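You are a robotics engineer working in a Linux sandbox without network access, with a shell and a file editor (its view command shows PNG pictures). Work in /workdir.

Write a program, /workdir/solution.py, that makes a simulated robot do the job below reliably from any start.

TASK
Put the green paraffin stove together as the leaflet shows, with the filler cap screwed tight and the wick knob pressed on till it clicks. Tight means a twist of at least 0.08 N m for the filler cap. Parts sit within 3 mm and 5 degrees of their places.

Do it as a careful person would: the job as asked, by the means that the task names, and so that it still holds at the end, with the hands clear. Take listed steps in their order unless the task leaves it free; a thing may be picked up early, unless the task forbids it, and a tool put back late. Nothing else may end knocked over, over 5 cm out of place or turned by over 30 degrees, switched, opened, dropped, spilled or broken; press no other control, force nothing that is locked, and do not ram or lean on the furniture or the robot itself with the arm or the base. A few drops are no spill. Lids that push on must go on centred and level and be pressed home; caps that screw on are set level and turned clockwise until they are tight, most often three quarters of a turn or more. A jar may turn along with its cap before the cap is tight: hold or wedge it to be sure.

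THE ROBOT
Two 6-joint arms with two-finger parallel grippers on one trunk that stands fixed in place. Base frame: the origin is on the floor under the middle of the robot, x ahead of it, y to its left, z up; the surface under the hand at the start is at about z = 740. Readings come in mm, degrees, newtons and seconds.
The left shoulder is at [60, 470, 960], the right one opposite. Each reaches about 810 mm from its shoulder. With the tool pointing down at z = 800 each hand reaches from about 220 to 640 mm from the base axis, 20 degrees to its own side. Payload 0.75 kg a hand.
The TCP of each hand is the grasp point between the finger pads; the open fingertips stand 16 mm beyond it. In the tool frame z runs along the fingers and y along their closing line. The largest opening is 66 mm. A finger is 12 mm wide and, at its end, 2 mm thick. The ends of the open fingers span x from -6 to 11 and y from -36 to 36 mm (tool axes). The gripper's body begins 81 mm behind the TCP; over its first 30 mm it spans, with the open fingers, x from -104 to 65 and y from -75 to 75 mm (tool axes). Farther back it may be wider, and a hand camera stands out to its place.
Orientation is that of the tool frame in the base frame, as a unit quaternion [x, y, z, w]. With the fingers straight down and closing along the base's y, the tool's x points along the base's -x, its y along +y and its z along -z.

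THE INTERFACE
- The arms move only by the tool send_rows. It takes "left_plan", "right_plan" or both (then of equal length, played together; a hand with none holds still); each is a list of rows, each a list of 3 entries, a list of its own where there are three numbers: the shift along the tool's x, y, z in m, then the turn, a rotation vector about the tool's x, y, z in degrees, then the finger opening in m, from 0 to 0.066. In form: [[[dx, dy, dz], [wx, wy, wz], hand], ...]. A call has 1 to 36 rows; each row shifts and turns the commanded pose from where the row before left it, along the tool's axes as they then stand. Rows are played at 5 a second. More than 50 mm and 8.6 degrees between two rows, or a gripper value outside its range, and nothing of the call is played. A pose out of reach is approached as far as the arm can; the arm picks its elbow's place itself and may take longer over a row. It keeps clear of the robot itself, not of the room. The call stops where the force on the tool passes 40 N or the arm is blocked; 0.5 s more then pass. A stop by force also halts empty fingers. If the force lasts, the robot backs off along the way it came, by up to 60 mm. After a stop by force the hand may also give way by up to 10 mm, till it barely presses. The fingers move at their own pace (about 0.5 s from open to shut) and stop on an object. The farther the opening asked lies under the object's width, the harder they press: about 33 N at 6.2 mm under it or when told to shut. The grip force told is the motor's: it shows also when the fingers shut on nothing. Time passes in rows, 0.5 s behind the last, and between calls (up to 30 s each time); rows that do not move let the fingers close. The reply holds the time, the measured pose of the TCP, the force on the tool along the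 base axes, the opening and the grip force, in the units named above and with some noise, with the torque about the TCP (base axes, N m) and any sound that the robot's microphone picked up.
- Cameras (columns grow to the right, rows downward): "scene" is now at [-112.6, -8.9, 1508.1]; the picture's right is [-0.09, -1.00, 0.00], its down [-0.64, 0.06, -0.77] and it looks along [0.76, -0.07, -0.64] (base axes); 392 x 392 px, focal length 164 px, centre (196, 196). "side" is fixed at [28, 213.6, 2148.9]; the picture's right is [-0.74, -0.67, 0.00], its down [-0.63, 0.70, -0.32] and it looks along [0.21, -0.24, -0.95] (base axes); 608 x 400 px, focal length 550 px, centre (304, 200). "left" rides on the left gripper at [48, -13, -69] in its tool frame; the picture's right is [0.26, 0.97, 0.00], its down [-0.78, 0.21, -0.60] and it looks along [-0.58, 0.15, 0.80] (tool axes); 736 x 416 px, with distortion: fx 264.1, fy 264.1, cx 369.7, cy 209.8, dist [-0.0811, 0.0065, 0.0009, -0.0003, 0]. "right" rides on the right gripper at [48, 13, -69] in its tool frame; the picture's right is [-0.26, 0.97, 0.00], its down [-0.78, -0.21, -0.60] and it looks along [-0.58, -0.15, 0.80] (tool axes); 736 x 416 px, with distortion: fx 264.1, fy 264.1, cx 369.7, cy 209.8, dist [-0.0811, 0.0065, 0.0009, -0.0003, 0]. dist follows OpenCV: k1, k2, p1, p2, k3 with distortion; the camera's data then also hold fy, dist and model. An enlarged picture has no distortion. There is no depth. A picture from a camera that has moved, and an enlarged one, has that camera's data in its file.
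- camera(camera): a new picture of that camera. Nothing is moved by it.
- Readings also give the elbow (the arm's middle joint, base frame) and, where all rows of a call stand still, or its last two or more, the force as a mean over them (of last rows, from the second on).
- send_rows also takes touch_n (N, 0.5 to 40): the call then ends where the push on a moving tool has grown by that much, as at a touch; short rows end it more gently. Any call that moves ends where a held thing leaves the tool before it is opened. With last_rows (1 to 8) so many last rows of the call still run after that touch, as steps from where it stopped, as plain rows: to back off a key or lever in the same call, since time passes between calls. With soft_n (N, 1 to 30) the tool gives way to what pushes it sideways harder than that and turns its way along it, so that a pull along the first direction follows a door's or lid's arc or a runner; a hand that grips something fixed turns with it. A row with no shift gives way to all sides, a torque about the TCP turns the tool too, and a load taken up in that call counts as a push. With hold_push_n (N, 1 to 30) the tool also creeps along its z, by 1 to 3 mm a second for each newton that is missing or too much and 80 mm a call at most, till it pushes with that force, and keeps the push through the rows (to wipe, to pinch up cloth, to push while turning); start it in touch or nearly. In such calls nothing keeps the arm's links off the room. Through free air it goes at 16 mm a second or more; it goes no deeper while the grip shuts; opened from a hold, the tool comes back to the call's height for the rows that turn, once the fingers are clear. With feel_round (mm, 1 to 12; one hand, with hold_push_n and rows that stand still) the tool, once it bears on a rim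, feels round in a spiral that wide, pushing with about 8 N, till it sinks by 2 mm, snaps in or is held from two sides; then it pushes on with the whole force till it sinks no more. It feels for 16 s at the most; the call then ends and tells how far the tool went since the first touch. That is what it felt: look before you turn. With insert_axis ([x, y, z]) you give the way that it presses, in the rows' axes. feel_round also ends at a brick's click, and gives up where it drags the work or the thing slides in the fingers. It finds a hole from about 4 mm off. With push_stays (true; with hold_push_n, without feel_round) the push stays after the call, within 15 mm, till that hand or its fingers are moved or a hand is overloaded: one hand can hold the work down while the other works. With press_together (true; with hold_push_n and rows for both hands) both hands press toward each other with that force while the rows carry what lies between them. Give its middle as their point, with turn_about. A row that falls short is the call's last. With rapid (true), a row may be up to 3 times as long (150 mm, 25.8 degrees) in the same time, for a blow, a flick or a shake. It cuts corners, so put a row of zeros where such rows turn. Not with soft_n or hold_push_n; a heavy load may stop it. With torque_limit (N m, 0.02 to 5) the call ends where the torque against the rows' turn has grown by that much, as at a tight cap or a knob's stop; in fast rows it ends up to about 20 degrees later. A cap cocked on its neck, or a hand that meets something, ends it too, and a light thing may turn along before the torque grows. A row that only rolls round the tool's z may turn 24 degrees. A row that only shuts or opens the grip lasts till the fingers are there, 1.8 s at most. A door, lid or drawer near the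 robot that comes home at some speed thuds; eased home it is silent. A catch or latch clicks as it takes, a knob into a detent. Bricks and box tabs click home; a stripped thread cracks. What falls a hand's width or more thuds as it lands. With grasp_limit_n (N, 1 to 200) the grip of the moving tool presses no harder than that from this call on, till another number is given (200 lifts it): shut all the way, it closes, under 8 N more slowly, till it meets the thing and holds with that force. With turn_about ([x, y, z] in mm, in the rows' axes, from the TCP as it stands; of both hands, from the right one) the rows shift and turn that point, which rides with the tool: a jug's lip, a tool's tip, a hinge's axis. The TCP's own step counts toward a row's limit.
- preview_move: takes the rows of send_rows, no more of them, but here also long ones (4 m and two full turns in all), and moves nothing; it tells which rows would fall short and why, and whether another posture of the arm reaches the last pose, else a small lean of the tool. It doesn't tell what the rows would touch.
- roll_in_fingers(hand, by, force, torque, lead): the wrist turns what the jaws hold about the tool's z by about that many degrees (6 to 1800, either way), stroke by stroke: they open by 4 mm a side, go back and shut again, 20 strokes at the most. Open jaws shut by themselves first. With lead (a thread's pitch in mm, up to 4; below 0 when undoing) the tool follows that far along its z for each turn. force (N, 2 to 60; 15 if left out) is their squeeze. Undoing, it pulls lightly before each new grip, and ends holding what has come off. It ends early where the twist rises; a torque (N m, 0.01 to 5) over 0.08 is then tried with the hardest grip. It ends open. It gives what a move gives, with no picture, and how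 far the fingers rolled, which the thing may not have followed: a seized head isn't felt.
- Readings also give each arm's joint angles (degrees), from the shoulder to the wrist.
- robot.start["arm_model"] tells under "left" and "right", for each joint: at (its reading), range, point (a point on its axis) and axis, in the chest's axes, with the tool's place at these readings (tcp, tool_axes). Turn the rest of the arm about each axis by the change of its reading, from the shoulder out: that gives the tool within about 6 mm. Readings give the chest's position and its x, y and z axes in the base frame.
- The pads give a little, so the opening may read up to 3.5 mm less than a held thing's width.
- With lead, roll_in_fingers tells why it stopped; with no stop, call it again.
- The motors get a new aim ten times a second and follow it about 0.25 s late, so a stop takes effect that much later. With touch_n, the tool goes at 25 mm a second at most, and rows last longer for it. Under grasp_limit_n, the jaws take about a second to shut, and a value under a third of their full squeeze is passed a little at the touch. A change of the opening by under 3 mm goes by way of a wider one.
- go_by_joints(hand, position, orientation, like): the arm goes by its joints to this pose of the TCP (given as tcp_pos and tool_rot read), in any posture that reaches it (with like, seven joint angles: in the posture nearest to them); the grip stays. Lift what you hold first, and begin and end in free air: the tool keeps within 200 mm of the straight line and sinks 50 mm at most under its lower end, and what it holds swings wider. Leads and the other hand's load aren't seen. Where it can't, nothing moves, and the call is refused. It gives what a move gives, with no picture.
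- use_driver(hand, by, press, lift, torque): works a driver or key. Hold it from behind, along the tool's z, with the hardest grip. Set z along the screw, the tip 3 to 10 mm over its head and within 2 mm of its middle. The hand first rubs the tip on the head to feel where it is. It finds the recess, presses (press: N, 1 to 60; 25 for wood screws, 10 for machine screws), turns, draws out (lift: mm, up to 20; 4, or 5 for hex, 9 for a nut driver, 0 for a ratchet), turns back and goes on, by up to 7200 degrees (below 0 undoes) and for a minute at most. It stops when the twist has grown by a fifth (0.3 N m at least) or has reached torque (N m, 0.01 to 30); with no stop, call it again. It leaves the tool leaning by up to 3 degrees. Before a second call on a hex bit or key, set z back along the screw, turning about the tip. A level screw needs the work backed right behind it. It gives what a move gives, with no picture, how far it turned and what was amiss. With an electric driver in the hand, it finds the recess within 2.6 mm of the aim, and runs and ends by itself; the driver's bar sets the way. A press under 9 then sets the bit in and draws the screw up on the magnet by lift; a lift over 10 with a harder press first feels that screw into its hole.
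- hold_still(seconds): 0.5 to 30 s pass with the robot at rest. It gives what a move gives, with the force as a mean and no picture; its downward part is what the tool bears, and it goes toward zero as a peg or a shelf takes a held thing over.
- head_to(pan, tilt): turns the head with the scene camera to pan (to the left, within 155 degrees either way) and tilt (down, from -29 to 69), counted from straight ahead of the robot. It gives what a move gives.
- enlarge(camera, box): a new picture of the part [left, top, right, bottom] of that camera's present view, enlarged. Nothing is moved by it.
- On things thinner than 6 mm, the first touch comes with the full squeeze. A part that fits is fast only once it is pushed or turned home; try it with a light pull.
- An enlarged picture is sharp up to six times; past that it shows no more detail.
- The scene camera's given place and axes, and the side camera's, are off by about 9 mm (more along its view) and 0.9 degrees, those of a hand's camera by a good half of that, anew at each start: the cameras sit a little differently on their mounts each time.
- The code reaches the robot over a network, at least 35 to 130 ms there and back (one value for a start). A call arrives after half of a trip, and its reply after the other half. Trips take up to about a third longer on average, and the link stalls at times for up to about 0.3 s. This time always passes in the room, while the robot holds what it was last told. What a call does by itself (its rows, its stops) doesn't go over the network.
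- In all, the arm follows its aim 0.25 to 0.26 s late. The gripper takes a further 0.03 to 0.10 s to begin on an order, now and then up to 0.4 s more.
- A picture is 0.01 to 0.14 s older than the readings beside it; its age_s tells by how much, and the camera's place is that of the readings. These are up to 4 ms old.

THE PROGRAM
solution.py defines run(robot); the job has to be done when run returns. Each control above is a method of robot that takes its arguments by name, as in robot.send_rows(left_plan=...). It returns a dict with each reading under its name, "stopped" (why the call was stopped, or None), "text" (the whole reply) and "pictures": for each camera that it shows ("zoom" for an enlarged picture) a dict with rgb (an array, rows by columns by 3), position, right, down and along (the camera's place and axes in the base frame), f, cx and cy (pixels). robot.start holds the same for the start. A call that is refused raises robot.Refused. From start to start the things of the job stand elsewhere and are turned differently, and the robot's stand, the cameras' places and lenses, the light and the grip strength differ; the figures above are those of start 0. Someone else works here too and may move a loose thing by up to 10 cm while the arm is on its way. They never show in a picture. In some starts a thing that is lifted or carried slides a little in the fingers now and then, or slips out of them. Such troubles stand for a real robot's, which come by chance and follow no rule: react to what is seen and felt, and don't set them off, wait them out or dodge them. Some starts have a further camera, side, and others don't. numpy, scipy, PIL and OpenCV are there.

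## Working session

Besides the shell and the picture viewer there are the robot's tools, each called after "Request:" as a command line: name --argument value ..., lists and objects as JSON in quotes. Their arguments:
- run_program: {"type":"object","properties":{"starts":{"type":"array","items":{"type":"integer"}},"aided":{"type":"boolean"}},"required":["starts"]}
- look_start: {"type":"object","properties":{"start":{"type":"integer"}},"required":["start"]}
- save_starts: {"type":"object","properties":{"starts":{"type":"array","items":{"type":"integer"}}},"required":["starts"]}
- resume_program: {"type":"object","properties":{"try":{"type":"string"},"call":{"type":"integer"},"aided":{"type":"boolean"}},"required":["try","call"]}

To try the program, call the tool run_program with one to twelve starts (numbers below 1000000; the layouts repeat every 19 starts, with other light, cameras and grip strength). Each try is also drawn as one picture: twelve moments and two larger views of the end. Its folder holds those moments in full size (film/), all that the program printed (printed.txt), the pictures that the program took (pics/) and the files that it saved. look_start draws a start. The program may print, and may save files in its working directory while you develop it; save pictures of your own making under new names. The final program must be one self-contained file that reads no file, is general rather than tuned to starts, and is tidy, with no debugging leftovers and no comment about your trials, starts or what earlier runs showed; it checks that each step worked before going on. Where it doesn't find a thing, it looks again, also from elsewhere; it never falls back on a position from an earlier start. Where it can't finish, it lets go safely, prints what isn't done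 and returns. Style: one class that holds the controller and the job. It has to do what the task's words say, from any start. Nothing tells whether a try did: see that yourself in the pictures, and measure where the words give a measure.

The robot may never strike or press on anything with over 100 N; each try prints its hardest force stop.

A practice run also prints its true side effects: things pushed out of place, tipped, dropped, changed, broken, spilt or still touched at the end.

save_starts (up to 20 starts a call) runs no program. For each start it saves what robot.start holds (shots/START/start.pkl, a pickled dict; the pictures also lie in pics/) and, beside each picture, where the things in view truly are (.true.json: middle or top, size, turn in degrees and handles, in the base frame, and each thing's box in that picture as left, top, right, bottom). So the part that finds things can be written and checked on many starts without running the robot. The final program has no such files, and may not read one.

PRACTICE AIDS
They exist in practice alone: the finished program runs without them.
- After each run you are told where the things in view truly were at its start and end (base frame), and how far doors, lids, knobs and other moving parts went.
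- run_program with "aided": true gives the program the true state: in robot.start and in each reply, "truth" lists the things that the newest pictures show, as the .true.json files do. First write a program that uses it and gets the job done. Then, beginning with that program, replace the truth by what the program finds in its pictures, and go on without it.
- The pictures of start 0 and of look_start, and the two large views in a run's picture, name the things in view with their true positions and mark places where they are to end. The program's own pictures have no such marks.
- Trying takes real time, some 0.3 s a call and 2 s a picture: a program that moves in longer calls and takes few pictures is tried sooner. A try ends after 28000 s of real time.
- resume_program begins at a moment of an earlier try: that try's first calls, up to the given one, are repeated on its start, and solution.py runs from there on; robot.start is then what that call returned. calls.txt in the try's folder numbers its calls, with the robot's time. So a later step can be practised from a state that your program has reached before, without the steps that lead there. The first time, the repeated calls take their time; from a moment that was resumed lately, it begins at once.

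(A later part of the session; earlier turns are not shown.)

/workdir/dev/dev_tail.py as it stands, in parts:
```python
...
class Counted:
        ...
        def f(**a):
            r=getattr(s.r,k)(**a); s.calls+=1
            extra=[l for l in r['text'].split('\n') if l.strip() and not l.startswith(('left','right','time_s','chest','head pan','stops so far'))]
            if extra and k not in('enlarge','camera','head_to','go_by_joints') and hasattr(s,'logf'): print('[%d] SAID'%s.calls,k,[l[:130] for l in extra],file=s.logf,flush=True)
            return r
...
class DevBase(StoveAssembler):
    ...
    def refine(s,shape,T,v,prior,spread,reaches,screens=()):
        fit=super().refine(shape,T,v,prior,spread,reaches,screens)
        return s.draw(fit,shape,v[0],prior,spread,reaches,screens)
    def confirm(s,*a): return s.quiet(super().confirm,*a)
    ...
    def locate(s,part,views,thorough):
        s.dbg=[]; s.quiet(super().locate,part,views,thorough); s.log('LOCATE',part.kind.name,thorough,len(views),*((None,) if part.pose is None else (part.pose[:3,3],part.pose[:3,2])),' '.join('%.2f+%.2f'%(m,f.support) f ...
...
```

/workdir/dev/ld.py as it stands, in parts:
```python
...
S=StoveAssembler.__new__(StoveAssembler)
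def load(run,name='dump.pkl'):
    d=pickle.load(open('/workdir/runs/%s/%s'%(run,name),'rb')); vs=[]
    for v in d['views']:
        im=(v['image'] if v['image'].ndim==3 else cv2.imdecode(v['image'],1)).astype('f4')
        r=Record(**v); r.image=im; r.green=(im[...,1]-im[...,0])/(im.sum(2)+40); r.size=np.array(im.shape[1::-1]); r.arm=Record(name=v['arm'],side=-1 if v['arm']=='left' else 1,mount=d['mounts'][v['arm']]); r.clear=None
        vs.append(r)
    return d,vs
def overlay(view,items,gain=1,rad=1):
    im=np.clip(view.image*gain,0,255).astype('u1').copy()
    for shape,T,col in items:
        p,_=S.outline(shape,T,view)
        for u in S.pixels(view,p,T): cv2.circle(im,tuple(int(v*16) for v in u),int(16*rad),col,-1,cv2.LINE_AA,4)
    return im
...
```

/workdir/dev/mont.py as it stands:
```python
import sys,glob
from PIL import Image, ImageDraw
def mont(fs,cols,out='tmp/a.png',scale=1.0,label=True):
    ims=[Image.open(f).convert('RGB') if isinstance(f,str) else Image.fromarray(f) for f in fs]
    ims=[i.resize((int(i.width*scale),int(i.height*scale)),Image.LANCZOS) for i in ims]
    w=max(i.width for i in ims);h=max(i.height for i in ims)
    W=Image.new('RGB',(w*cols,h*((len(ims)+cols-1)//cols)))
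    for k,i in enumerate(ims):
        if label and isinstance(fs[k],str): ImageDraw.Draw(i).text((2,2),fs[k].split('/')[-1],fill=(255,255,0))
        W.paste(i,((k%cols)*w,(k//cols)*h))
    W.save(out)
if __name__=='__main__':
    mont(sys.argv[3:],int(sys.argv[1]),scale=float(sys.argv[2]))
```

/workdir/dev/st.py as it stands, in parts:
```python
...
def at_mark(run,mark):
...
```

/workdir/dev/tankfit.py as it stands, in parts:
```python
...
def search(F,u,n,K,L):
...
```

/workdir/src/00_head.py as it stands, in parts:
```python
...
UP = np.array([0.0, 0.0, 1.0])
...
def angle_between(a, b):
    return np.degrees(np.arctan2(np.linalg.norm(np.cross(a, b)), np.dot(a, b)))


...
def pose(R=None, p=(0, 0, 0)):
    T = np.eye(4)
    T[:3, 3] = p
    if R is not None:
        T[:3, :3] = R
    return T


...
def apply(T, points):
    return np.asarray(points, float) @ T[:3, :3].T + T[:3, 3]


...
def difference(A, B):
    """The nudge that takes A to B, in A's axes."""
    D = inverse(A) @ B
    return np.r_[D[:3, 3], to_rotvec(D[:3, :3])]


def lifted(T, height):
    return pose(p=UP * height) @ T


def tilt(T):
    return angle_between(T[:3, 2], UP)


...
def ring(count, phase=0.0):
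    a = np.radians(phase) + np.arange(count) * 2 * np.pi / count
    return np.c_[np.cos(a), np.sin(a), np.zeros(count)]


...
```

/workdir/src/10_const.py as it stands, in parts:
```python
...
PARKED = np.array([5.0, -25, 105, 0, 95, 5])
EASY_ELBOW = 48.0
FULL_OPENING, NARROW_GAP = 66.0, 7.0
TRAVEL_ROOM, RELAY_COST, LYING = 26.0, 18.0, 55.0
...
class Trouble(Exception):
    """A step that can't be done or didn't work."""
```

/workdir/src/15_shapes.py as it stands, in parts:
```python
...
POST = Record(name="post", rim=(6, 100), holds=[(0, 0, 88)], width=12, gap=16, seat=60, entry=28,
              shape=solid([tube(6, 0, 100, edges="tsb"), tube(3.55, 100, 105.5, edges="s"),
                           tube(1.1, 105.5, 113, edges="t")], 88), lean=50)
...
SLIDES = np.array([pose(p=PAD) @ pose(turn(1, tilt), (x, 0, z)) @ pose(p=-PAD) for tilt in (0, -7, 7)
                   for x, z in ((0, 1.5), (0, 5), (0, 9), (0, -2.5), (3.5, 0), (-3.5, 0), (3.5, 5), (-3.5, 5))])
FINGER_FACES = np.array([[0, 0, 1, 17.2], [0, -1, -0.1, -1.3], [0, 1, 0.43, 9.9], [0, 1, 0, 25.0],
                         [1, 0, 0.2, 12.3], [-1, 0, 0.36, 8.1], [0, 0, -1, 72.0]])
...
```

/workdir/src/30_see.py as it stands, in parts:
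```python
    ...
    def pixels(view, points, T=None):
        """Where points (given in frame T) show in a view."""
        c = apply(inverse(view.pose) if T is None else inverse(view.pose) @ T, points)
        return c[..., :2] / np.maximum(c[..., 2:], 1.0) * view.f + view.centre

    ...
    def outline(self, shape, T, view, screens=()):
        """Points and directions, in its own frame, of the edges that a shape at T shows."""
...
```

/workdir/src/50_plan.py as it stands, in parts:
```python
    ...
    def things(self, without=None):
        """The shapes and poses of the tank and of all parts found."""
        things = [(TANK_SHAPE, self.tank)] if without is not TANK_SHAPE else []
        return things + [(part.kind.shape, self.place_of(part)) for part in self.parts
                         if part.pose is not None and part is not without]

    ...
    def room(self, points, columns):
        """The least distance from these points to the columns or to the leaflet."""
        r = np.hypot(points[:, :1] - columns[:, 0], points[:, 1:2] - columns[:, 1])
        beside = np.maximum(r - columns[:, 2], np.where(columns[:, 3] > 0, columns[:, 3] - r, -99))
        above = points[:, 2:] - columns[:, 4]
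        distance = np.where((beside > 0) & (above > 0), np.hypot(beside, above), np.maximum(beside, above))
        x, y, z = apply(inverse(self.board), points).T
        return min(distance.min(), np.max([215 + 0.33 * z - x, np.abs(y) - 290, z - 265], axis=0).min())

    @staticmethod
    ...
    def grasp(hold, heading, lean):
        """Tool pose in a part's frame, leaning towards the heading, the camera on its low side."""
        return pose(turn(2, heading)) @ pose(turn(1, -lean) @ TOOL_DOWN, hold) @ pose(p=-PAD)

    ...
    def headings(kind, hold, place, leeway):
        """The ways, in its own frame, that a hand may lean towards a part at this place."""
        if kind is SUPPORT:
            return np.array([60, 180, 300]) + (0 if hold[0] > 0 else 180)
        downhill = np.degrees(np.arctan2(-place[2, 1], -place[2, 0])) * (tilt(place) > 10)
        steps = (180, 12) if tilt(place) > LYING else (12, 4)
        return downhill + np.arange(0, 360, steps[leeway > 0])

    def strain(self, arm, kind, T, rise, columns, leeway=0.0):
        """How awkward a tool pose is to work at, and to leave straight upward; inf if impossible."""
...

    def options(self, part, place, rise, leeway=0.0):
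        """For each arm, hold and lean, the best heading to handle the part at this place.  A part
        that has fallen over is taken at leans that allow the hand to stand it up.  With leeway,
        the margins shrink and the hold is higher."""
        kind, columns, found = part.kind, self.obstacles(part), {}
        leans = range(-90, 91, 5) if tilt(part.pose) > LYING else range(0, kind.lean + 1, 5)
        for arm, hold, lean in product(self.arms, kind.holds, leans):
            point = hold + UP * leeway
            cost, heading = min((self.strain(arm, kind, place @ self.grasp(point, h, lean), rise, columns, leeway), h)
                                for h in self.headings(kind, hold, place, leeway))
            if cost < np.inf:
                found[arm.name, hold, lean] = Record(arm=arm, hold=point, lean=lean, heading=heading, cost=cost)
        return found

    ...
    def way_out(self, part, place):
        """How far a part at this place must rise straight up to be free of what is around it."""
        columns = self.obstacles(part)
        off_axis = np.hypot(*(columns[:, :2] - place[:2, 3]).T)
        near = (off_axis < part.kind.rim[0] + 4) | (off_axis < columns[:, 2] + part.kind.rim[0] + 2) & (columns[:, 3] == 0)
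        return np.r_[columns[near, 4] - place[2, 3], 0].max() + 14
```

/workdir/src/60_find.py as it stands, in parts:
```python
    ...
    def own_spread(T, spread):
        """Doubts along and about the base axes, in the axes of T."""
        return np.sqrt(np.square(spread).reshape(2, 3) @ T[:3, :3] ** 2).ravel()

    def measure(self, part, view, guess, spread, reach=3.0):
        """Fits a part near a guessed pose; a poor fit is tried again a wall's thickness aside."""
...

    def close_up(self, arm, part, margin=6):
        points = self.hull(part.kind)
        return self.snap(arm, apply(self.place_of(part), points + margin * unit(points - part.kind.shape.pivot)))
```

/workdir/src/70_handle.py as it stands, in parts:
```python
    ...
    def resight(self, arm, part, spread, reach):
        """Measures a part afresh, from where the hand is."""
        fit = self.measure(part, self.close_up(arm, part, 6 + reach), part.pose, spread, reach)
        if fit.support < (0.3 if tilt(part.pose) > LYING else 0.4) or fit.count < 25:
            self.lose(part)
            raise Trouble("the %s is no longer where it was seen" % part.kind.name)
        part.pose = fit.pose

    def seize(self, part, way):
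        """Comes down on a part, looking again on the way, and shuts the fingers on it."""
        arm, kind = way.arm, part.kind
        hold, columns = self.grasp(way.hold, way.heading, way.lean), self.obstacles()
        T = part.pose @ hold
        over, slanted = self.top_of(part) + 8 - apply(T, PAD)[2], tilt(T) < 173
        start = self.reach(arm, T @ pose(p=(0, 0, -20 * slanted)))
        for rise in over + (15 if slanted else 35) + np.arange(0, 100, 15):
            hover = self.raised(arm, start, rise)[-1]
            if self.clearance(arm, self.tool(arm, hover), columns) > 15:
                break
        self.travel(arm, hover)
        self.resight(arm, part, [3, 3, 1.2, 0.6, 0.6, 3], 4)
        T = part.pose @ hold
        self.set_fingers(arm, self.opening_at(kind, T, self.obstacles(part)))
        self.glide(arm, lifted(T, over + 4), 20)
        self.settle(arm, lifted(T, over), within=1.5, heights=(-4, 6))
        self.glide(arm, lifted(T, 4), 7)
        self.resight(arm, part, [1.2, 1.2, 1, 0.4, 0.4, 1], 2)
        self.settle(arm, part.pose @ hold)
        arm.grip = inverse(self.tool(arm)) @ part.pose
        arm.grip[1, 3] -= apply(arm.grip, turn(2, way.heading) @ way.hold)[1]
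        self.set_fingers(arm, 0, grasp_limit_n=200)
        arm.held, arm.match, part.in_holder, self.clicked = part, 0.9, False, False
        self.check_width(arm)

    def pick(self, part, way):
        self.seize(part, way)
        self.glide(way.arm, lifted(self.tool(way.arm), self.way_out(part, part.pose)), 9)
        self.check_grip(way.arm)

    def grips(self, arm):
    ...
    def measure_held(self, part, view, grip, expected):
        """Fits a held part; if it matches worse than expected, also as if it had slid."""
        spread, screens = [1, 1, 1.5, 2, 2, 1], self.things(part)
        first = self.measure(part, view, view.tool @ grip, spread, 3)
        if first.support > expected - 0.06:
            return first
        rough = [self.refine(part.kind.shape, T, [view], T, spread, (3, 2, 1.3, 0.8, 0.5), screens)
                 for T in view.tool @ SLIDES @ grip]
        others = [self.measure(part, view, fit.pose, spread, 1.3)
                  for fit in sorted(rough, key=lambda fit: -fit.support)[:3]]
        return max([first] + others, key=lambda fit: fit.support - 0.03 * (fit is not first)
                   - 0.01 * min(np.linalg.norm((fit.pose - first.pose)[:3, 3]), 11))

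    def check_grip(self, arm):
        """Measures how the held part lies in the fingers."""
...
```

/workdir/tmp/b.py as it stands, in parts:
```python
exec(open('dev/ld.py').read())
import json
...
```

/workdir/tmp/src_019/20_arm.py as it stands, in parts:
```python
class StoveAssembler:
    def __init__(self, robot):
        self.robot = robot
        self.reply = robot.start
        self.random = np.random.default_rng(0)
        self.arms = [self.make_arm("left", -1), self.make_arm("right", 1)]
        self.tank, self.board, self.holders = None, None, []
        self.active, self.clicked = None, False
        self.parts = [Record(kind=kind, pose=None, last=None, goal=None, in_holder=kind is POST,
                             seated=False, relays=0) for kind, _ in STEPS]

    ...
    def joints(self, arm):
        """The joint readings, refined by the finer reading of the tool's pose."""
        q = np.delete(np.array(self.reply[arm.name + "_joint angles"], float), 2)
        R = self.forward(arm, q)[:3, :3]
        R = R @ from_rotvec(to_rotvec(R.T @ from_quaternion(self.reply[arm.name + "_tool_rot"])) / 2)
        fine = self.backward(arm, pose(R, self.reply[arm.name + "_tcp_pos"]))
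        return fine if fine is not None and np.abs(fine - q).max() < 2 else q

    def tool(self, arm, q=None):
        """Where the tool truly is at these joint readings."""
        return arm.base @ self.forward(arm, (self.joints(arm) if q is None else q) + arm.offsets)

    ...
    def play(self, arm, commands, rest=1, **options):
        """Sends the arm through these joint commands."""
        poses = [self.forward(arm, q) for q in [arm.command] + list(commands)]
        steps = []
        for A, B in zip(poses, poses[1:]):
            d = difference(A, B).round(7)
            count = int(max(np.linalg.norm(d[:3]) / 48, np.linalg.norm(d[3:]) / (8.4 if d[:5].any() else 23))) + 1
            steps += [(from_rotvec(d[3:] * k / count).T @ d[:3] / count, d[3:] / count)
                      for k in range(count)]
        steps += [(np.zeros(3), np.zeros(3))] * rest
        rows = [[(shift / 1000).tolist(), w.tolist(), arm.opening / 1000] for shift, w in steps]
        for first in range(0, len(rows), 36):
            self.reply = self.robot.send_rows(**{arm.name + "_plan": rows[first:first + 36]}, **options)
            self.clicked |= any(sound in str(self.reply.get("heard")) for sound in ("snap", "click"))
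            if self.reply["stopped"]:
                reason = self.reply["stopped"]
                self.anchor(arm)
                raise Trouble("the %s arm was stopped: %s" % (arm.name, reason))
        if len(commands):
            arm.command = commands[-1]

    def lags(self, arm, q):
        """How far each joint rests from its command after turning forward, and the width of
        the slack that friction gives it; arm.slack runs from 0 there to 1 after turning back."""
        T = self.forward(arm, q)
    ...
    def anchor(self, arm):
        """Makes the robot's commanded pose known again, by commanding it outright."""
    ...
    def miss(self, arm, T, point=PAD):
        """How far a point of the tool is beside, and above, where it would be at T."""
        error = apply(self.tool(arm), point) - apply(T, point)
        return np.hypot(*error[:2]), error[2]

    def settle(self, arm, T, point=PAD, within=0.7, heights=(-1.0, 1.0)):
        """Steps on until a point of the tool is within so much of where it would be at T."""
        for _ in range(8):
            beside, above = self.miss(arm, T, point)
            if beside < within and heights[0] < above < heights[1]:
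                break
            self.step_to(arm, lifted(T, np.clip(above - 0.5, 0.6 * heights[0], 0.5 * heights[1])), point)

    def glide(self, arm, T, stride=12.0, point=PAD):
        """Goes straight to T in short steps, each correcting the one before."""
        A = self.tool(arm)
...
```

```bash
cd /workdir && for r in 3 9 12; do echo == $r; grep -v "step miss" runs/021_start$r/log.txt | sed -n '/DROPPED post/,$p' | cut -c1-170 | head -48; done
```

```text
== 3
[137 219] DROPPED post 3 60 over [ 359.38 -183.6   751.5 ]
[144 226] MARK dropped6 real 510
[144 226] MARK part8 real 510
[148 234] LOCATE post True 2 [ 360.91 -183.03  751.18] [ 0. -0.  1.] 
[148 234] PICK post right [ 0.  0. 88.] 15 36.0 at [ 360.91 -183.03  751.18] tilt 0 cost 5
[150 240] fit POST pic 150 sup 0.94/134 d [ 0.1 -0.5 -0.  -0.1 -0.3 -0. ] tilt 0.2
[159 250] fit POST pic 159 sup 0.86/131 d [ 0.1 -0.  -0.1  0.1 -0.1 -0. ] tilt 0.3
[164 254] held POST pic 164 sup 0.90/120 d [ 0.4  0.1  0.9 -0.6  0.3  0. ] tilt 0.1
[164 254] picked width 10.7 33.2 grip [26.08 -0.47 98.71]
[164 254] MARK held8 real 570
[166 260] held POST pic 166 sup 0.91/121 d [-0.  -0.  -0.   0.   0.1 -0. ] tilt 0.1
[167 260] fit TANK pic 167 sup 0.73/323 d [-0.1 -0.3 -0.1  0.  -0.  -0.2] tilt 0.0
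[176 268] ENTER True [ 0.19 -0.53 22.88] tilt 0.2
[182 273] SINK from [ 0.19 -0.53 22.88] to [-0.36 -0.43 -0.15] F [3.1, 3.1, 5.0]
[183 273] held POST pic 183 sup 0.94/93 d [ 0.   0.  -0.1  0.2  0.1 -0. ] tilt 0.1
[183 273] HOME True clicked False [-0.49 -0.19 -0.26]
[193 284] fit POST pic 193 sup 0.89/109 d [ 0.7  0.1 -0.1 -0.2  0.3  0. ] tilt 0.3
[194 284] fit TANK pic 194 sup 0.75/421 d [ 0.2 -0.6 -0.   0.  -0.  -0. ] tilt 0.0
[194 284] INSPECT post [-0.36 -0.28 -0.4 ] tilt 0.3
[194 284] MOUNTED 8 True
== 9
[188 311] DROPPED post 60 6 over [409.82  66.58 751.06]
[195 318] MARK dropped6 real 709
[195 318] MARK part8 real 709
[199 327] LOCATE post True 2 [433.44  92.85 756.63] [-0.77 -0.64  0.01] 0.65+0.45 0.65+0.42 0.65+0.43 0.65+0.35
[199 327] PICK post left [ 0.  0. 88.] -55 180.00395915173334 at [433.44  92.85 756.63] tilt 90 cost 13
[201 348] fit POST pic 201 sup 0.30/133 d [ 0.1 -0.6  0.2 -1.9 -0.   0. ] tilt 89.7
[201 348] TROUBLE the post is no longer where it was seen
[212 366] LOCATE post True 2 [435.54  92.96 756.61] [-0.77 -0.63  0.01] 0.65+0.43 0.65+0.39 0.65+0.48 0.65+0.47
[212 366] PICK post left [ 0.  0. 88.] -50 179.99834833963806 at [435.54  92.96 756.61] tilt 90 cost 17
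[215 393] fit POST pic 215 sup 0.36/131 d [ 0.2 -2.1  2.4  0.2  0.2  0. ] tilt 89.7
[221 399] fit POST pic 221 sup 0.18/132 d [-0.   0.1 -0.1  0.  -0.   0. ] tilt 89.7
[221 399] TROUBLE the post is no longer where it was seen
[232 418] LOCATE post True 2 [435.04  92.38 755.54] [-0.77 -0.63  0.02] 0.65+0.46 0.65+0.49 0.65+0.45 0.65+0.42
[232 418] PICK post left [ 0.  0. 88.] -50 179.99593286447703 at [435.04  92.38 755.54] tilt 89 cost 16
[234 444] fit POST pic 234 sup 0.37/130 d [-0.4 -3.3 -2.1 -0.6  0.1  0. ] tilt 88.9
[241 451] fit POST pic 241 sup 0.19/133 d [ 0.6 -0.3  0.3 -1.  -0.   0. ] tilt 88.9
[241 451] TROUBLE the post is no longer where it was seen
[252 470] LOCATE post True 2 [435.37  92.84 756.41] [-0.78 -0.63  0.01] 0.65+0.44 0.65+0.49 0.65+0.49 0.65+0.39
[252 470] PICK post left [ 0.  0. 88.] -50 179.99725172708574 at [435.37  92.84 756.41] tilt 89 cost 16
[254 496] fit POST pic 254 sup 0.35/131 d [ 0.3  0.7  0.9  1.6 -0.1 -0. ] tilt 89.4
[260 502] fit POST pic 260 sup 0.28/132 d [-0.3  0.3  0.  -0.   0.1 -0. ] tilt 89.5
[260 502] TROUBLE the post is no longer where it was seen
[272 524] LOCATE post True 2 [436.19  89.13 755.44] [-0.77 -0.63  0.02] 0.64+0.33 0.64+0.45 0.64+0.46 0.64+0.38
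[272 524] PICK post left [ 0.  0. 88.] -55 179.9940059842485 at [436.19  89.13 755.44] tilt 89 cost 13
[274 544] fit POST pic 274 sup 0.75/133 d [-0.6  0.2  0.2 -0.2  0.3 -0. ] tilt 89.4
[280 550] fit POST pic 280 sup 0.82/131 d [ 0.3 -0.1 -0.   0.   0.2  0. ] tilt 89.6
[285 554] held POST pic 285 sup 0.83/95 d [-0.5  0.  -0.7 -0.4 -0.2  0. ] tilt 89.7
[285 554] picked width 10.8 32.9 grip [-70.2    0.74  65.21]
[285 554] MARK held8 real 1124
[288 566] held POST pic 288 sup 0.92/95 d [0.  0.  0.  0.2 0.1 0. ] tilt 0.7
[289 566] fit TANK pic 289 sup 0.74/276 d [ 0.1  0.2 -0.3 -0.   0.   0. ] tilt 0.0
[296 572] ENTER True [ 0.83  0.63 23.62] tilt 0.3
[302 578] SINK from [ 0.83  0.63 23.62] to [0.64 0.51 1.  ] F [2.6, -2.3, 6.0]
[303 578] held POST pic 303 sup 0.96/79 d [ 0.  -0.  -0.1  0.1  0.1  0. ] tilt 0.5
[303 578] HOME True clicked False [0.37 0.41 0.87]
[313 589] fit POST pic 313 sup 0.84/116 d [-1.5  0.4 -0.8 -0.2  0.1  0. ] tilt 0.3
[314 589] fit TANK pic 314 sup 0.74/443 d [ 0.  -0.2 -0.2 -0.1  0.  -0. ] tilt 0.1
[314 589] INSPECT post [-0.27 -0.66 -0.2 ] tilt 0.3
[314 589] MOUNTED 8 True
== 12
[103 162] DROPPED post 10 90 over [ 386.59 -207.06  751.91]
[109 168] MARK dropped6 real 368
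[109 168] MARK part8 real 368
[113 176] LOCATE post True 2 [ 394.27 -228.31  755.98] [0.93 0.36 0.02] 0.54+0.44 0.54+0.45 0.54+0.41 0.54+0.45
[113 176] PICK post right [ 0.  0. 88.] 90 0.014418501128713485 at [ 394.27 -228.31  755.98] tilt 89 cost 15
[115 199] fit POST pic 115 sup 0.92/81 d [-0.4  1.2 -0.5 -1.   0.2 -0. ] tilt 89.0
[122 206] fit POST pic 122 sup 0.86/80 d [-0.   0.1 -0.5 -0.   0.1 -0. ] tilt 89.1
[127 211] held POST pic 127 sup 0.74/61 d [ 0.3  0.   0.1 -0.   0.1  0. ] tilt 88.9
[127 211] picked width 10.6 33.3 grip [90.61  0.48 15.13]
[127 211] MARK held8 real 468
[127 211] RELAY [ 422.73 -213.12  757.91] [-0.87  0.5   0.  ]
[130 220] held POST pic 130 sup 0.88/61 d [ 0.3  0.   0.1 -0.   0.4  0. ] tilt 90.4
[135 226] SINK from [-0.6  -0.52  3.33] to [-1.38 -1.66  0.03] F [-6.9, -6.6, 11.0]
[141 233] PICK post right [ 0.  0. 88.] -45 179.67840620493078 at [ 421.35 -214.78  757.94] tilt 90 cost 20
[144 248] fit POST pic 144 sup 0.95/131 d [-0.  -0.1  0.6  0.1 -0.6 -0. ] tilt 89.7
[151 255] fit POST pic 151 sup 0.90/135 d [ 0.  -0.1 -0.1 -0.   0.1 -0. ] tilt 89.8
[158 262] held POST pic 158 sup 0.95/83 d [ 0.   0.1 -0.3 -0.1 -0.2  0. ] tilt 89.9
[158 262] picked width 10.6 33.1 grip [-57.97   0.22  77.9 ]
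[158 262] MARK held8x real 583
[161 277] held POST pic 161 sup 0.95/83 d [-0.  -0.  -0.1  0.   0.2 -0. ] tilt 0.6
[162 277] fit TANK pic 162 sup 0.71/246 d [ 0.1 -0.5  0.2 -0.   0.1 -0.1] tilt 0.1
[178 291] ENTER True [-0.74 -0.58 22.81] tilt 0.3
[180 293] SINK from [-0.74 -0.58 22.81] to [-0.79  0.53 17.67] F [0.2, 2.1, 4.3]
[181 293] held POST pic 181 sup 0.97/84 d [-0.  -0.  -0.   0.3 -0.1  0. ] tilt 0.2
[182 294]   bear 3.5 foot [-42.72 -60.1   67.54] F [0.1, -4.4, 4.6]
[183 294] held POST pic 183 sup 0.97/85 d [ 0.3 -0.1  0.   0.2 -4.1 -0. ] tilt 2.3
[184 296]   bear 3.5 foot [-39.52 -62.05  65.82] F [5.6, 2.9, 13.3]
[185 296] held POST pic 185 sup 0.95/85 d [ 0.3  0.1  0.3  0.4 -1.9 -0. ] tilt 2.9
[186 297]   bear 3.5 foot [-43.03 -60.46  60.07] F [12.5, 7.5, 15.1]
[187 297] held POST pic 187 sup 0.96/93 d [ 2.9 -0.   5.3  0.7 -2.7  0. ] tilt 3.4
[188] SAID send_rows ['stopped in row 3 (right hand): the held thing left the tool; the commanded pose is now the measured one']
[189 301] TROUBLE the right arm was stopped: stopped in row 3 (right hand): the held thing left the tool; the commanded pose is now the measured one
[202 326] LOCATE post True 2 [438.03 -40.23 811.78] [-0. -0.  1.] 
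[202 326] PICK post right [ 0.  0. 88.] 10 48.0 at [438.03 -40.23 811.78] tilt 0 cost 4
[205 342] fit POST pic 205 sup 0.92/105 d [ 0.3 -0.2 -0.2  0.   0.1  0. ] tilt 0.1
[214 351] fit POST pic 214 sup 0.88/102 d [-0.   0.5  0.1 -0.   0.  -0. ] tilt 0.1
[227 364] held POST pic 227 sup 0.92/114 d [ 0.1 -0.  -0.2 -0.6  0.   0. ] tilt 0.3
[227 364] picked width 10.6 32.6 grip [ 19.03  -0.33 101.01]
[227 364] MARK held8xx real 817
[229 366] held POST pic 229 sup 0.85/114 d [ 0.   0.1 -0.  -0.   0.  -0. ] tilt 0.5
[230 366] fit TANK pic 230 sup 0.70/347 d [ 0.1 -1.6  0.1  0.   0.  -0.7] tilt 0.0
[244 379] ENTER True [ 0.04  0.85 24.07] tilt 0.5
[250 385] SINK from [ 0.04  0.85 24.07] to [-0.05  0.23 -0.1 ] F [5.0, 6.0, 7.9]
[251 385] held POST pic 251 sup 0.90/85 d [ 0.  -0.  -0.1 -0.1  0.1 -0. ] tilt 0.6
[251 385] HOME True clicked False [-0.17 -0.01 -0.23]
[261 396] fit POST pic 261 sup 0.88/106 d [ 1.3 -0.1 -0.3 -0.1  0.8  0. ] tilt 0.2
[262 396] fit TANK pic 262 sup 0.71/383 d [-0.  -0.8 -0.   0.  -0.  -0. ] tilt 0.0
[262 396] INSPECT post [-0.03 -0.7  -0.45] tilt 0.2
```

```bash
cd /workdir && cat > tmp/t.py <<'EOF'
exec(open('dev/ld.py').read())
ims=[]
for run,ns,T in (('021_start9',(197,199,201,274),None),('021_start0',(324,326,329,413),None)):
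    d,vs=load(run); print([v.n for v in vs if v.tag][:30])
    good=[v for v in vs if v.n==ns[-1]][0]; T=good.fits[-1]['pose']; print(T[:3,3],T[:3,2])
    for n in ns:
        v=min(vs,key=lambda v:abs(v.n-n)); u=S.pixels(v,np.array([[0,0,-10],[0,0,123]]),T); c=u.mean(0); h=max(np.abs(u-c).max()+10,30)
        im=overlay(v,[]); M=np.array([[200/h,0,200-c[0]*200/h],[0,200/h,200-c[1]*200/h]]); o=cv2.warpAffine(im,M,(400,400),flags=cv2.INTER_CUBIC)
        p,_=S.outline(POST.shape,T,v)
        for w in S.pixels(v,p,T)[::3]: cv2.circle(o,tuple(int(x) for x in M@np.r_[w,1]),1,(255,0,255),-1)
        cv2.putText(o,'%d %.1fpx/mm'%(v.n,v.f/np.linalg.norm(v.pose[:3,3]-T[:3,3])),(4,20),0,0.6,(255,255,0)); ims.append(o)
mont(ims,4)
EOF
python3 tmp/t.py
```

```text
[33, 35, 118, 120, 197, 199, 210, 212, 230, 232, 250, 252, 270, 272]
[435.93  89.08 756.39] [-0.77 -0.63  0.01]
[38, 40, 70, 72, 110, 112, 142, 144, 173, 175, 258, 260, 324, 326, 338, 340, 352, 354, 366, 368, 380, 382, 394, 396, 408, 410]
[ 362.17 -244.37  755.47] [-0.86  0.51  0.03]
```

View /workdir/tmp/a.png

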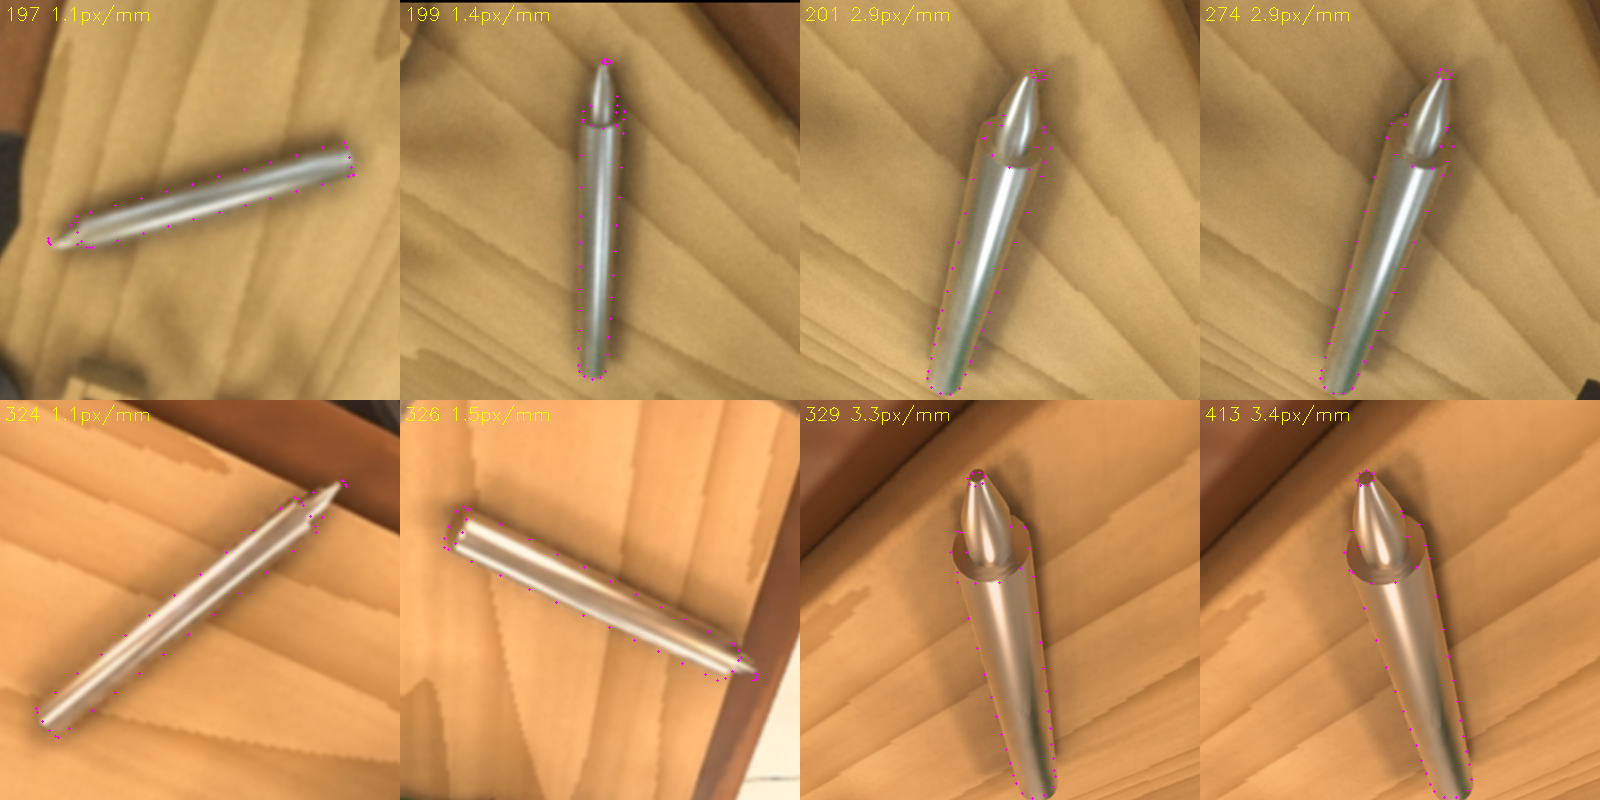

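```bash
cd /workdir && cp -r src tmp/src_021 && python3 - <<'EOF'
import re
def sub(f,a,b,n=1):
    s=open('src/'+f).read(); assert s.count(a)>=1,(f,a); open('src/'+f,'w').write(s.replace(a,b,n))
# the robot's own ledge
sub('10_const.py',"EASY_ELBOW = 48.0\n","EASY_ELBOW, GREATEST_LAG = 48.0, 9.0\nLEDGE, LEDGE_ROOM = (165.0, 800.0), 28.0\n")
sub('50_plan.py','''        """The least distance from these points to the columns or to the leaflet."""''','''        """The least distance from these points to the columns, the leaflet or the robot's own ledge."""''')
sub('50_plan.py','''        return min(distance.min(), np.max([215 + 0.33 * z - x, np.abs(y) - 290, z - 265], axis=0).min())
''','''        leaflet = np.max([215 + 0.33 * z - x, np.abs(y) - 290, z - 265], axis=0)
        ledge = np.hypot(*np.maximum(points[:, ::2] - LEDGE, 0).T) - LEDGE_ROOM
        return min(distance.min(), leaflet.min(), ledge.min())
''')
# blocked arm
sub('20_arm.py','''        if len(commands):
            arm.command = commands[-1]
''','''        if len(commands):
            arm.command = commands[-1]
        if np.abs(self.joints(arm) - arm.command).max() > GREATEST_LAG:
            self.anchor(arm)
            raise Trouble("the %s arm is held back" % arm.name)
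''')
# failed grasps
sub('20_arm.py',"self.active, self.clicked = None, False\n","self.active, self.clicked, self.failed_grasps = None, False, []\n")
sub('50_plan.py','''            point = hold + UP * leeway
            cost, heading = min((self.strain(arm, kind, place @ self.grasp(point, h, lean), rise, columns, leeway), h)
                                for h in self.headings(kind, hold, place, leeway))
''','''            point = hold + UP * leeway
            grasps = {h: place @ self.grasp(point, h, lean) for h in self.headings(kind, hold, place, leeway)}
            cost, heading = min((self.strain(arm, kind, T, rise, columns, leeway) + self.distrust(T), h)
                                for h, T in grasps.items())
''')
sub('50_plan.py','''    def options(self, part, place, rise, leeway=0.0):''','''    def distrust(self, T):
        """What it costs that grasps like this one have failed."""
        return sum(15 for failed in self.failed_grasps if np.abs(difference(failed, T)).max() < 12)

    def options(self, part, place, rise, leeway=0.0):''')
sub('70_handle.py','''        self.seize(part, way)
        self.glide(way.arm, lifted(self.tool(way.arm), self.way_out(part, part.pose)), 9)
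        self.check_grip(way.arm)
''','''        self.failed_grasps.append(part.pose @ self.grasp(way.hold, way.heading, way.lean))
        self.seize(part, way)
        self.glide(way.arm, lifted(self.tool(way.arm), self.way_out(part, part.pose)), 9)
        self.check_grip(way.arm)
        self.failed_grasps.pop()
''')
sub('70_handle.py','''        self.settle(arm, part.pose @ hold)
        arm.grip = inverse''','''        self.settle(arm, part.pose @ hold)
        if np.abs(self.miss(arm, part.pose @ hold)).max() > 4:
            raise Trouble("the fingers don't get to the %s" % kind.name)
        arm.grip = inverse''')
# local search
sub('70_handle.py','''        fit = self.measure(part, self.close_up(arm, part, 6 + reach), part.pose, spread, reach)
        if fit.support < (0.3 if tilt(part.pose) > LYING else 0.4) or fit.count < 25:
''','''        view = self.close_up(arm, part, 6 + reach)
        fit = self.measure(part, view, part.pose, spread, reach)
        if fit.support < 0.55:
            fit = max([fit] + self.search(part, view, SHIFTS @ part.pose, spread),
                      key=lambda other: other.support - 0.1 * (other is not fit))
        if fit.support < (0.3 if tilt(part.pose) > LYING else 0.4) or fit.count < 25:
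''')
sub('70_handle.py','''        spread, screens = [1, 1, 1.5, 2, 2, 1], self.things(part)
        first = self.measure(part, view, view.tool @ grip, spread, 3)
        if first.support > expected - 0.06:
            return first
        rough = [self.refine(part.kind.shape, T, [view], T, spread, (3, 2, 1.3, 0.8, 0.5), screens)
                 for T in view.tool @ SLIDES @ grip]
        others = [self.measure(part, view, fit.pose, spread, 1.3)
                  for fit in sorted(rough, key=lambda fit: -fit.support)[:3]]
        return max([first] + others, key=lambda fit: fit.support - 0.03 * (fit is not first)
                   - 0.01 * min(np.linalg.norm((fit.pose - first.pose)[:3, 3]), 11))
''','''        spread = [1, 1, 1.5, 2, 2, 1]
        first = self.measure(part, view, view.tool @ grip, spread, 3)
        if first.support > expected - 0.06:
            return first
        return max([first] + self.search(part, view, view.tool @ SLIDES @ grip, spread),
                   key=lambda fit: fit.support - 0.03 * (fit is not first)
                   - 0.01 * min(np.linalg.norm((fit.pose - first.pose)[:3, 3]), 11))
''')
sub('60_find.py','''    def close_up(self''','''    def search(self, part, view, guesses, spread):
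        """The three best fits that come of many guesses."""
        rough = [self.refine(part.kind.shape, T, [view], T, self.own_spread(T, spread), (3, 2, 1.3, 0.8, 0.5),
                             self.things(part)) for T in guesses]
        return [self.measure(part, view, fit.pose, spread, 1.3)
                for fit in sorted(rough, key=lambda fit: -fit.support)[:3]]

    def close_up(self''')
sub('15_shapes.py',"FINGER_FACES = ","SHIFTS = np.array([pose(p=shift) for shift in np.r_[2 * ring(6), 4 * ring(10), 6 * ring(12)]])\nFINGER_FACES = ")
EOF
cat > tmp/t.py <<'EOF'
exec(open('dev/st.py').read())
import time
for run,mark,good,sets in (('021_start9','dropped6',274,((197,199,201),(210,212,215),(230,232,234),(250,252,254),(270,272,274))),('021_start0','dropped6',413,((324,326,329),(338,340,343),(352,354,357),(366,368,371),(380,382,385),(394,396,399),(408,410,413))),('021_start12','dropped6',122,((111,113,115),)),('021_start0','dropped6',269,((258,260,262),))):
    d,vs=load(run); s=at_mark(run,mark); V={v.n:v for v in vs}; ref=V[good].fits[-1]['pose']; part=s.parts[6]; print(run,'ref',ref[:3,3],ref[:3,2],'tank',s.tank[2,3])
    for a,b,c in sets:
        part.pose=None; s.dbg=[]; t0=time.time(); s.locate(part,[V[a],V[b]],True); e=lambda T:np.r_[(apply(T,[0,0,88])-apply(ref,[0,0,88])),angle_between(T[:3,2],ref[:3,2])].round(1)
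        print(' ',c,'survey',e(part.pose),' '.join('%.2f'%f.support for m,f in s.dbg),'at ref %.2f'%s.confirm(part,[V[a],V[b]],ref).support,end=' ')
        s.close_up=lambda *a:V[c]; S0=s.measure(part,V[c],part.pose,[3,3,1.2,0.6,0.6,3],4).support
        try: s.resight(None,part,[3,3,1.2,0.6,0.6,3],4); print('close %.2f'%S0,e(part.pose),'%.2f'%s.measure(part,V[c],part.pose,[1,1,1,.5,.5,1],0.8).support,'%.0fs'%(time.time()-t0))
        except Trouble: print('lost')
EOF
python3 tmp/t.py
```

```text
021_start9 ref [435.93  89.08 756.39] [-0.77 -0.63  0.01] tank 751.0567703397418
  201 survey [-2.2  3.2 -0.2  0.5] 0.47 0.44 0.36 0.41 at ref 0.45 close 0.29 [ 1.2 -0.5 -0.4  0.6] 0.81 14s
  215 survey [-0.5  3.8 -0.2  0.2] 0.43 0.37 0.46 0.48 at ref 0.47 close 0.30 [ 0.9 -0.5 -0.4  0.5] 0.86 15s
  234 survey [-1.   3.5 -0.1  0.5] 0.49 0.46 0.43 0.40 at ref 0.48 close 0.37 [ 1.1 -1.  -0.2  0.5] 0.85 15s
  254 survey [-1.   4.4 -0.2  0.5] 0.44 0.50 0.49 0.38 at ref 0.46 close 0.60 [ 1.2  1.4 -0.4  0.3] 0.70 14s
  274 survey [-0.   0.2 -0.4  0.4] 0.45 0.45 0.38 0.32 at ref 0.45 close 0.76 [-0.1 -0.1  0.1  0. ] 0.76 12s
021_start0 ref [ 362.17 -244.37  755.47] [-0.86  0.51  0.03] tank 751.7037913370298
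  329 survey [-2.1 -3.8 -1.   1.9] 0.51 0.45 0.49 0.52 at ref 0.56 close 0.30 [ 0.3  0.1 -0.3  0.9] 0.93 14s
  343 survey [-0.2 -4.7 -0.4  1.6] 0.54 0.46 0.49 0.51 at ref 0.56 close 0.94 [ 0.6 -0.5 -0.6  1.3] 0.94 13s
  357 survey [-5.1 -1.6 -0.5  1.7] 0.49 0.47 0.50 0.53 at ref 0.55 close 0.23 [ 0.5 -0.3 -0.2  1. ] 0.95 14s
  371 survey [-1.3 -3.9 -1.   1.4] 0.54 0.45 0.49 0.50 at ref 0.54 close 0.28 [ 0.3 -0.1 -0.4  1. ] 0.92 15s
  385 survey [-2.  -3.8 -0.8  2.1] 0.49 0.57 0.56 0.47 at ref 0.57 close 0.16 [ 0.2  0.3 -0.1  0.7] 0.94 14s
  399 survey [-1.9 -3.7 -0.9  1.9] 0.51 0.51 0.44 0.50 at ref 0.57 close 0.22 [-0.1 -0.  -0.2  0.4] 0.92 13s
  413 survey [-1.  -1.  -0.7  2. ] 0.55 0.51 0.44 0.46 at ref 0.55 close 0.83 [ 0.  -0.   0.   0.1] 0.92 13s
021_start12 ref [ 393.49 -228.98  756.82] [0.93 0.37 0.02] tank 751.9121050188141
  115 survey [-1.  -2.1 -0.3  1.2] 0.44 0.42 0.45 0.44 at ref 0.50 close 0.94 [0.3 0.1 0.2 0. ] 0.93 12s
021_start0 ref [ 403.39 -243.76  759.36] [ 0.77  0.64 -0.01] tank 751.7037913370298
  262 survey [-0.4 -0.4 -0.3  0.6] 0.54 0.42 0.53 0.43 at ref 0.52 close 0.79 [-0.1 -0.  -0.   0.1] 0.79 12s
```

```bash
cd /workdir && for r in runs/01[89]_* runs/02*; do grep -v "step miss" $r/log.txt | awk -v r=$r '/PICK/{p=$4" "$5} /SINK from/{s=$0} /  bear/{ if(p!~/knob/ && h==0) print r,p,s,"|",$0} /ENTER/{h=0} /HOME/{h=1}' | cut -c1-230; done; echo; grep -h "ENTER False\|HOME False" runs/01[89]_*/log.txt runs/02*/log.txt | wc -l;  grep -h "ENTER True" runs/01[89]_*/log.txt runs/02*/log.txt | wc -l
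```

```text
runs/018_start0 post right [423 474] SINK from [-2.69 -3.06 19.4 ] to [-1.69 -1.88 25.81] F [19.8, 21.7, 4.2] | [425 476]   bear 3.5 foot [70.39 -1.7  78.7 ] F [-6.5, -7.2, -0.1]
runs/018_start0 post right [423 474] SINK from [-2.69 -3.06 19.4 ] to [-1.69 -1.88 25.81] F [19.8, 21.7, 4.2] | [427 477]   bear 3.5 foot [70.72 -1.12 71.11] F [-2.7, -5.8, -2.6]
runs/018_start0 post left [545 611] SINK from [-0.17  0.14 25.43] to [ 0.84 -0.58 21.72] F [4.4, -5.7, 4.1] | [547 612]   bear 3.5 foot [-36.9   64.02  72.58] F [-0.7, 0.4, 2.4]
runs/018_start0 post left [545 611] SINK from [-0.17  0.14 25.43] to [ 0.84 -0.58 21.72] F [4.4, -5.7, 4.1] | [549 613]   bear 3.5 foot [-37.76  64.8   66.74] F [-0.9, 1.3, 3.3]
runs/018_start0 post left [613 669] SINK from [ 0.59 -0.56 22.61] to [ 0.47 -0.84 17.3 ] F [14.7, -22.3, 3.9] | [615 671]   bear 3.5 foot [-35.89  61.33  73.22] F [4.5, -5.3, 4.7]
runs/018_start0 post left [613 669] SINK from [ 0.59 -0.56 22.61] to [ 0.47 -0.84 17.3 ] F [14.7, -22.3, 3.9] | [617 672]   bear 3.5 foot [-36.66  63.01  68.26] F [-9.2, 15.1, -2.4]
runs/018_start0 post left [638 689] SINK from [ 0.32 -0.55 25.92] to [ 1.08 -1.84 25.4 ] F [13.1, -20.2, 4.9] | [640 690]   bear 3.5 foot [-36.64  60.85  80.74] F [3.9, -4.3, 5.8]
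runs/018_start0 post left [638 689] SINK from [ 0.32 -0.55 25.92] to [ 1.08 -1.84 25.4 ] F [13.1, -20.2, 4.9] | [642 692]   bear 3.5 foot [-36.94  62.97  72.27] F [-9.4, 16.5, -2.4]
runs/018_start0 post left [663 708] SINK from [ 1.13  0.02 25.53] to [ 1.08 -0.58 21.41] F [13.6, -20.8, 3.5] | [665 710]   bear 3.5 foot [-36.23  62.95  74.01] F [-5.9, 9.8, -0.5]
runs/018_start0 post left [663 708] SINK from [ 1.13  0.02 25.53] to [ 1.08 -0.58 21.41] F [13.6, -20.8, 3.5] | [667 711]   bear 3.5 foot [-37.05  62.95  69.08] F [5.5, -7.4, 5.5]
runs/018_start0 post left [707 741] SINK from [ 1.15  0.09 24.49] to [ 1.6   0.55 11.48] F [11.4, -16.3, 1.7] | [709 743]   bear 3.5 foot [-35.81  62.25  66.51] F [2.9, -2.4, 4.4]
runs/018_start0 post left [707 741] SINK from [ 1.15  0.09 24.49] to [ 1.6   0.55 11.48] F [11.4, -16.3, 1.7] | [711 745]   bear 3.5 foot [-37.16  62.12  60.6 ] F [0.8, 2.2, 1.8]
runs/018_start0 post right [762 798] SINK from [ 0.56  0.45 22.82] to [ 0.73  0.54 17.57] F [2.4, 3.0, 4.7] | [764 800]   bear 3.5 foot [-36.13 -62.64  74.27] F [-4.2, -6.7, -0.5]
runs/018_start0 post right [762 798] SINK from [ 0.56  0.45 22.82] to [ 0.73  0.54 17.57] F [2.4, 3.0, 4.7] | [766 801]   bear 3.5 foot [-37.8  -64.63  71.09] F [3.8, 3.8, 4.1]
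runs/018_start0 post right [803 828] SINK from [ 0.03  0.43 24.37] to [ 0.15  0.41 14.55] F [2.2, 2.8, 4.3] | [805 829]   bear 3.5 foot [-36.5  -63.62  68.51] F [0.8, -0.3, 4.0]
runs/018_start0 post right [803 828] SINK from [ 0.03  0.43 24.37] to [ 0.15  0.41 14.55] F [2.2, 2.8, 4.3] | [807 830]   bear 3.5 foot [-36.95 -63.67  63.6 ] F [-3.4, -3.6, 0.4]
runs/018_start12 heat shield [407 478] SINK from [0.73 0.82 5.4 ] to [1.7  1.81 5.27] F [4.7, 4.5, 3.7] | [409 479]   bear 3.5 foot [-3.13 -1.6  66.68] F [4.2, 4.2, 2.8]
runs/018_start12 post right [522 616] SINK from [ 0.6   0.2  25.69] to [ 1.09  0.1  26.61] F [7.2, 9.3, 0.6] | [524 618]   bear 3.5 foot [-39.62  57.7   73.7 ] F [1.8, 2.6, 3.9]
runs/018_start12 post right [522 616] SINK from [ 0.6   0.2  25.69] to [ 1.09  0.1  26.61] F [7.2, 9.3, 0.6] | [526 619]   bear 3.5 foot [-38.88  59.4   71.22] F [0.1, 0.2, 5.6]
runs/018_start12 post right [666 778] SINK from [-0.24 -0.18 25.33] to [-0.14  0.    6.73] F [15.3, 17.3, 2.3] | [668 779]   bear 3.5 foot [-38.59 -65.17  60.66] F [-0.8, -0.8, 3.2]
runs/018_start7 post left [700 893] SINK from [-0.17  0.43 23.46] to [ 1.35 -0.06 19.82] F [1.3, -0.8, 4.6] | [702 895]   bear 3.5 foot [-36.61  62.88  74.61] F [-4.0, 2.7, 0.2]
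runs/018_start7 post left [700 893] SINK from [-0.17  0.43 23.46] to [ 1.35 -0.06 19.82] F [1.3, -0.8, 4.6] | [704 896]   bear 3.5 foot [-36.56  62.63  72.66] F [2.0, -2.0, 4.6]
runs/018_start9 narrow sleeve [308 350] SINK from [ 0.7  -0.62  4.52] to [ 0.74 -0.69  4.22] F [-1.6, -0.3, 4.0] | [310 353]   bear 3.5 foot [-2.22  1.57 74.6 ] F [-1.2, -0.1, 2.8]
runs/019_start21 post right [663 904] SINK from [ 0.73  0.24 24.98] to [ 0.84  1.   15.91] F [3.0, 4.1, 4.5] | [665 905]   bear 3.5 foot [-37.8  -66.41  69.42] F [3.5, 3.4, 4.2]
runs/019_start21 post right [663 904] SINK from [ 0.73  0.24 24.98] to [ 0.84  1.   15.91] F [3.0, 4.1, 4.5] | [667 906]   bear 3.5 foot [-38.62 -66.57  66.8 ] F [-0.9, -0.8, 4.9]
runs/019_start21 post right [663 904] SINK from [ 0.73  0.24 24.98] to [ 0.84  1.   15.91] F [3.0, 4.1, 4.5] | [669 907]   bear 3.5 foot [-38.23 -65.62  65.79] F [2.1, 1.4, 9.0]
runs/019_start29 post right [522 734] SINK from [ 0.61  0.55 22.57] to [ 0.42  0.75 12.67] F [-9.0, -6.8, 1.6] | [524 735]   bear 3.5 foot [69.08 -4.26 62.91] F [-13.3, -13.2, -0.2]
runs/019_start29 post right [522 734] SINK from [ 0.61  0.55 22.57] to [ 0.42  0.75 12.67] F [-9.0, -6.8, 1.6] | [526 736]   bear 3.5 foot [68.8  -2.19 59.71] F [-2.5, -1.3, 5.5]
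runs/019_start29 post left [618 844] SINK from [ 2.1  -2.16 25.59] to [ 3.24 -3.28  3.68] F [6.9, -5.1, 11.7] | [620 846]   bear 3.5 foot [-37.13  63.52  59.74] F [11.2, -9.9, 14.0]
runs/021_start12 wide sleeve [69 115] SINK from [ 1.23 -0.8   4.19] to [ 1.21 -0.83  3.3 ] F [2.1, -0.9, 3.2] | [71 118]   bear 3.5 foot [ 1.19  2.35 73.45] F [0.4, -2.1, 10.1]
runs/021_start12 post right [180 293] SINK from [-0.74 -0.58 22.81] to [-0.79  0.53 17.67] F [0.2, 2.1, 4.3] | [182 294]   bear 3.5 foot [-42.72 -60.1   67.54] F [0.1, -4.4, 4.6]
runs/021_start12 post right [180 293] SINK from [-0.74 -0.58 22.81] to [-0.79  0.53 17.67] F [0.2, 2.1, 4.3] | [184 296]   bear 3.5 foot [-39.52 -62.05  65.82] F [5.6, 2.9, 13.3]
runs/021_start12 post right [180 293] SINK from [-0.74 -0.58 22.81] to [-0.79  0.53 17.67] F [0.2, 2.1, 4.3] | [186 297]   bear 3.5 foot [-43.03 -60.46  60.07] F [12.5, 7.5, 15.1]

27
85
```

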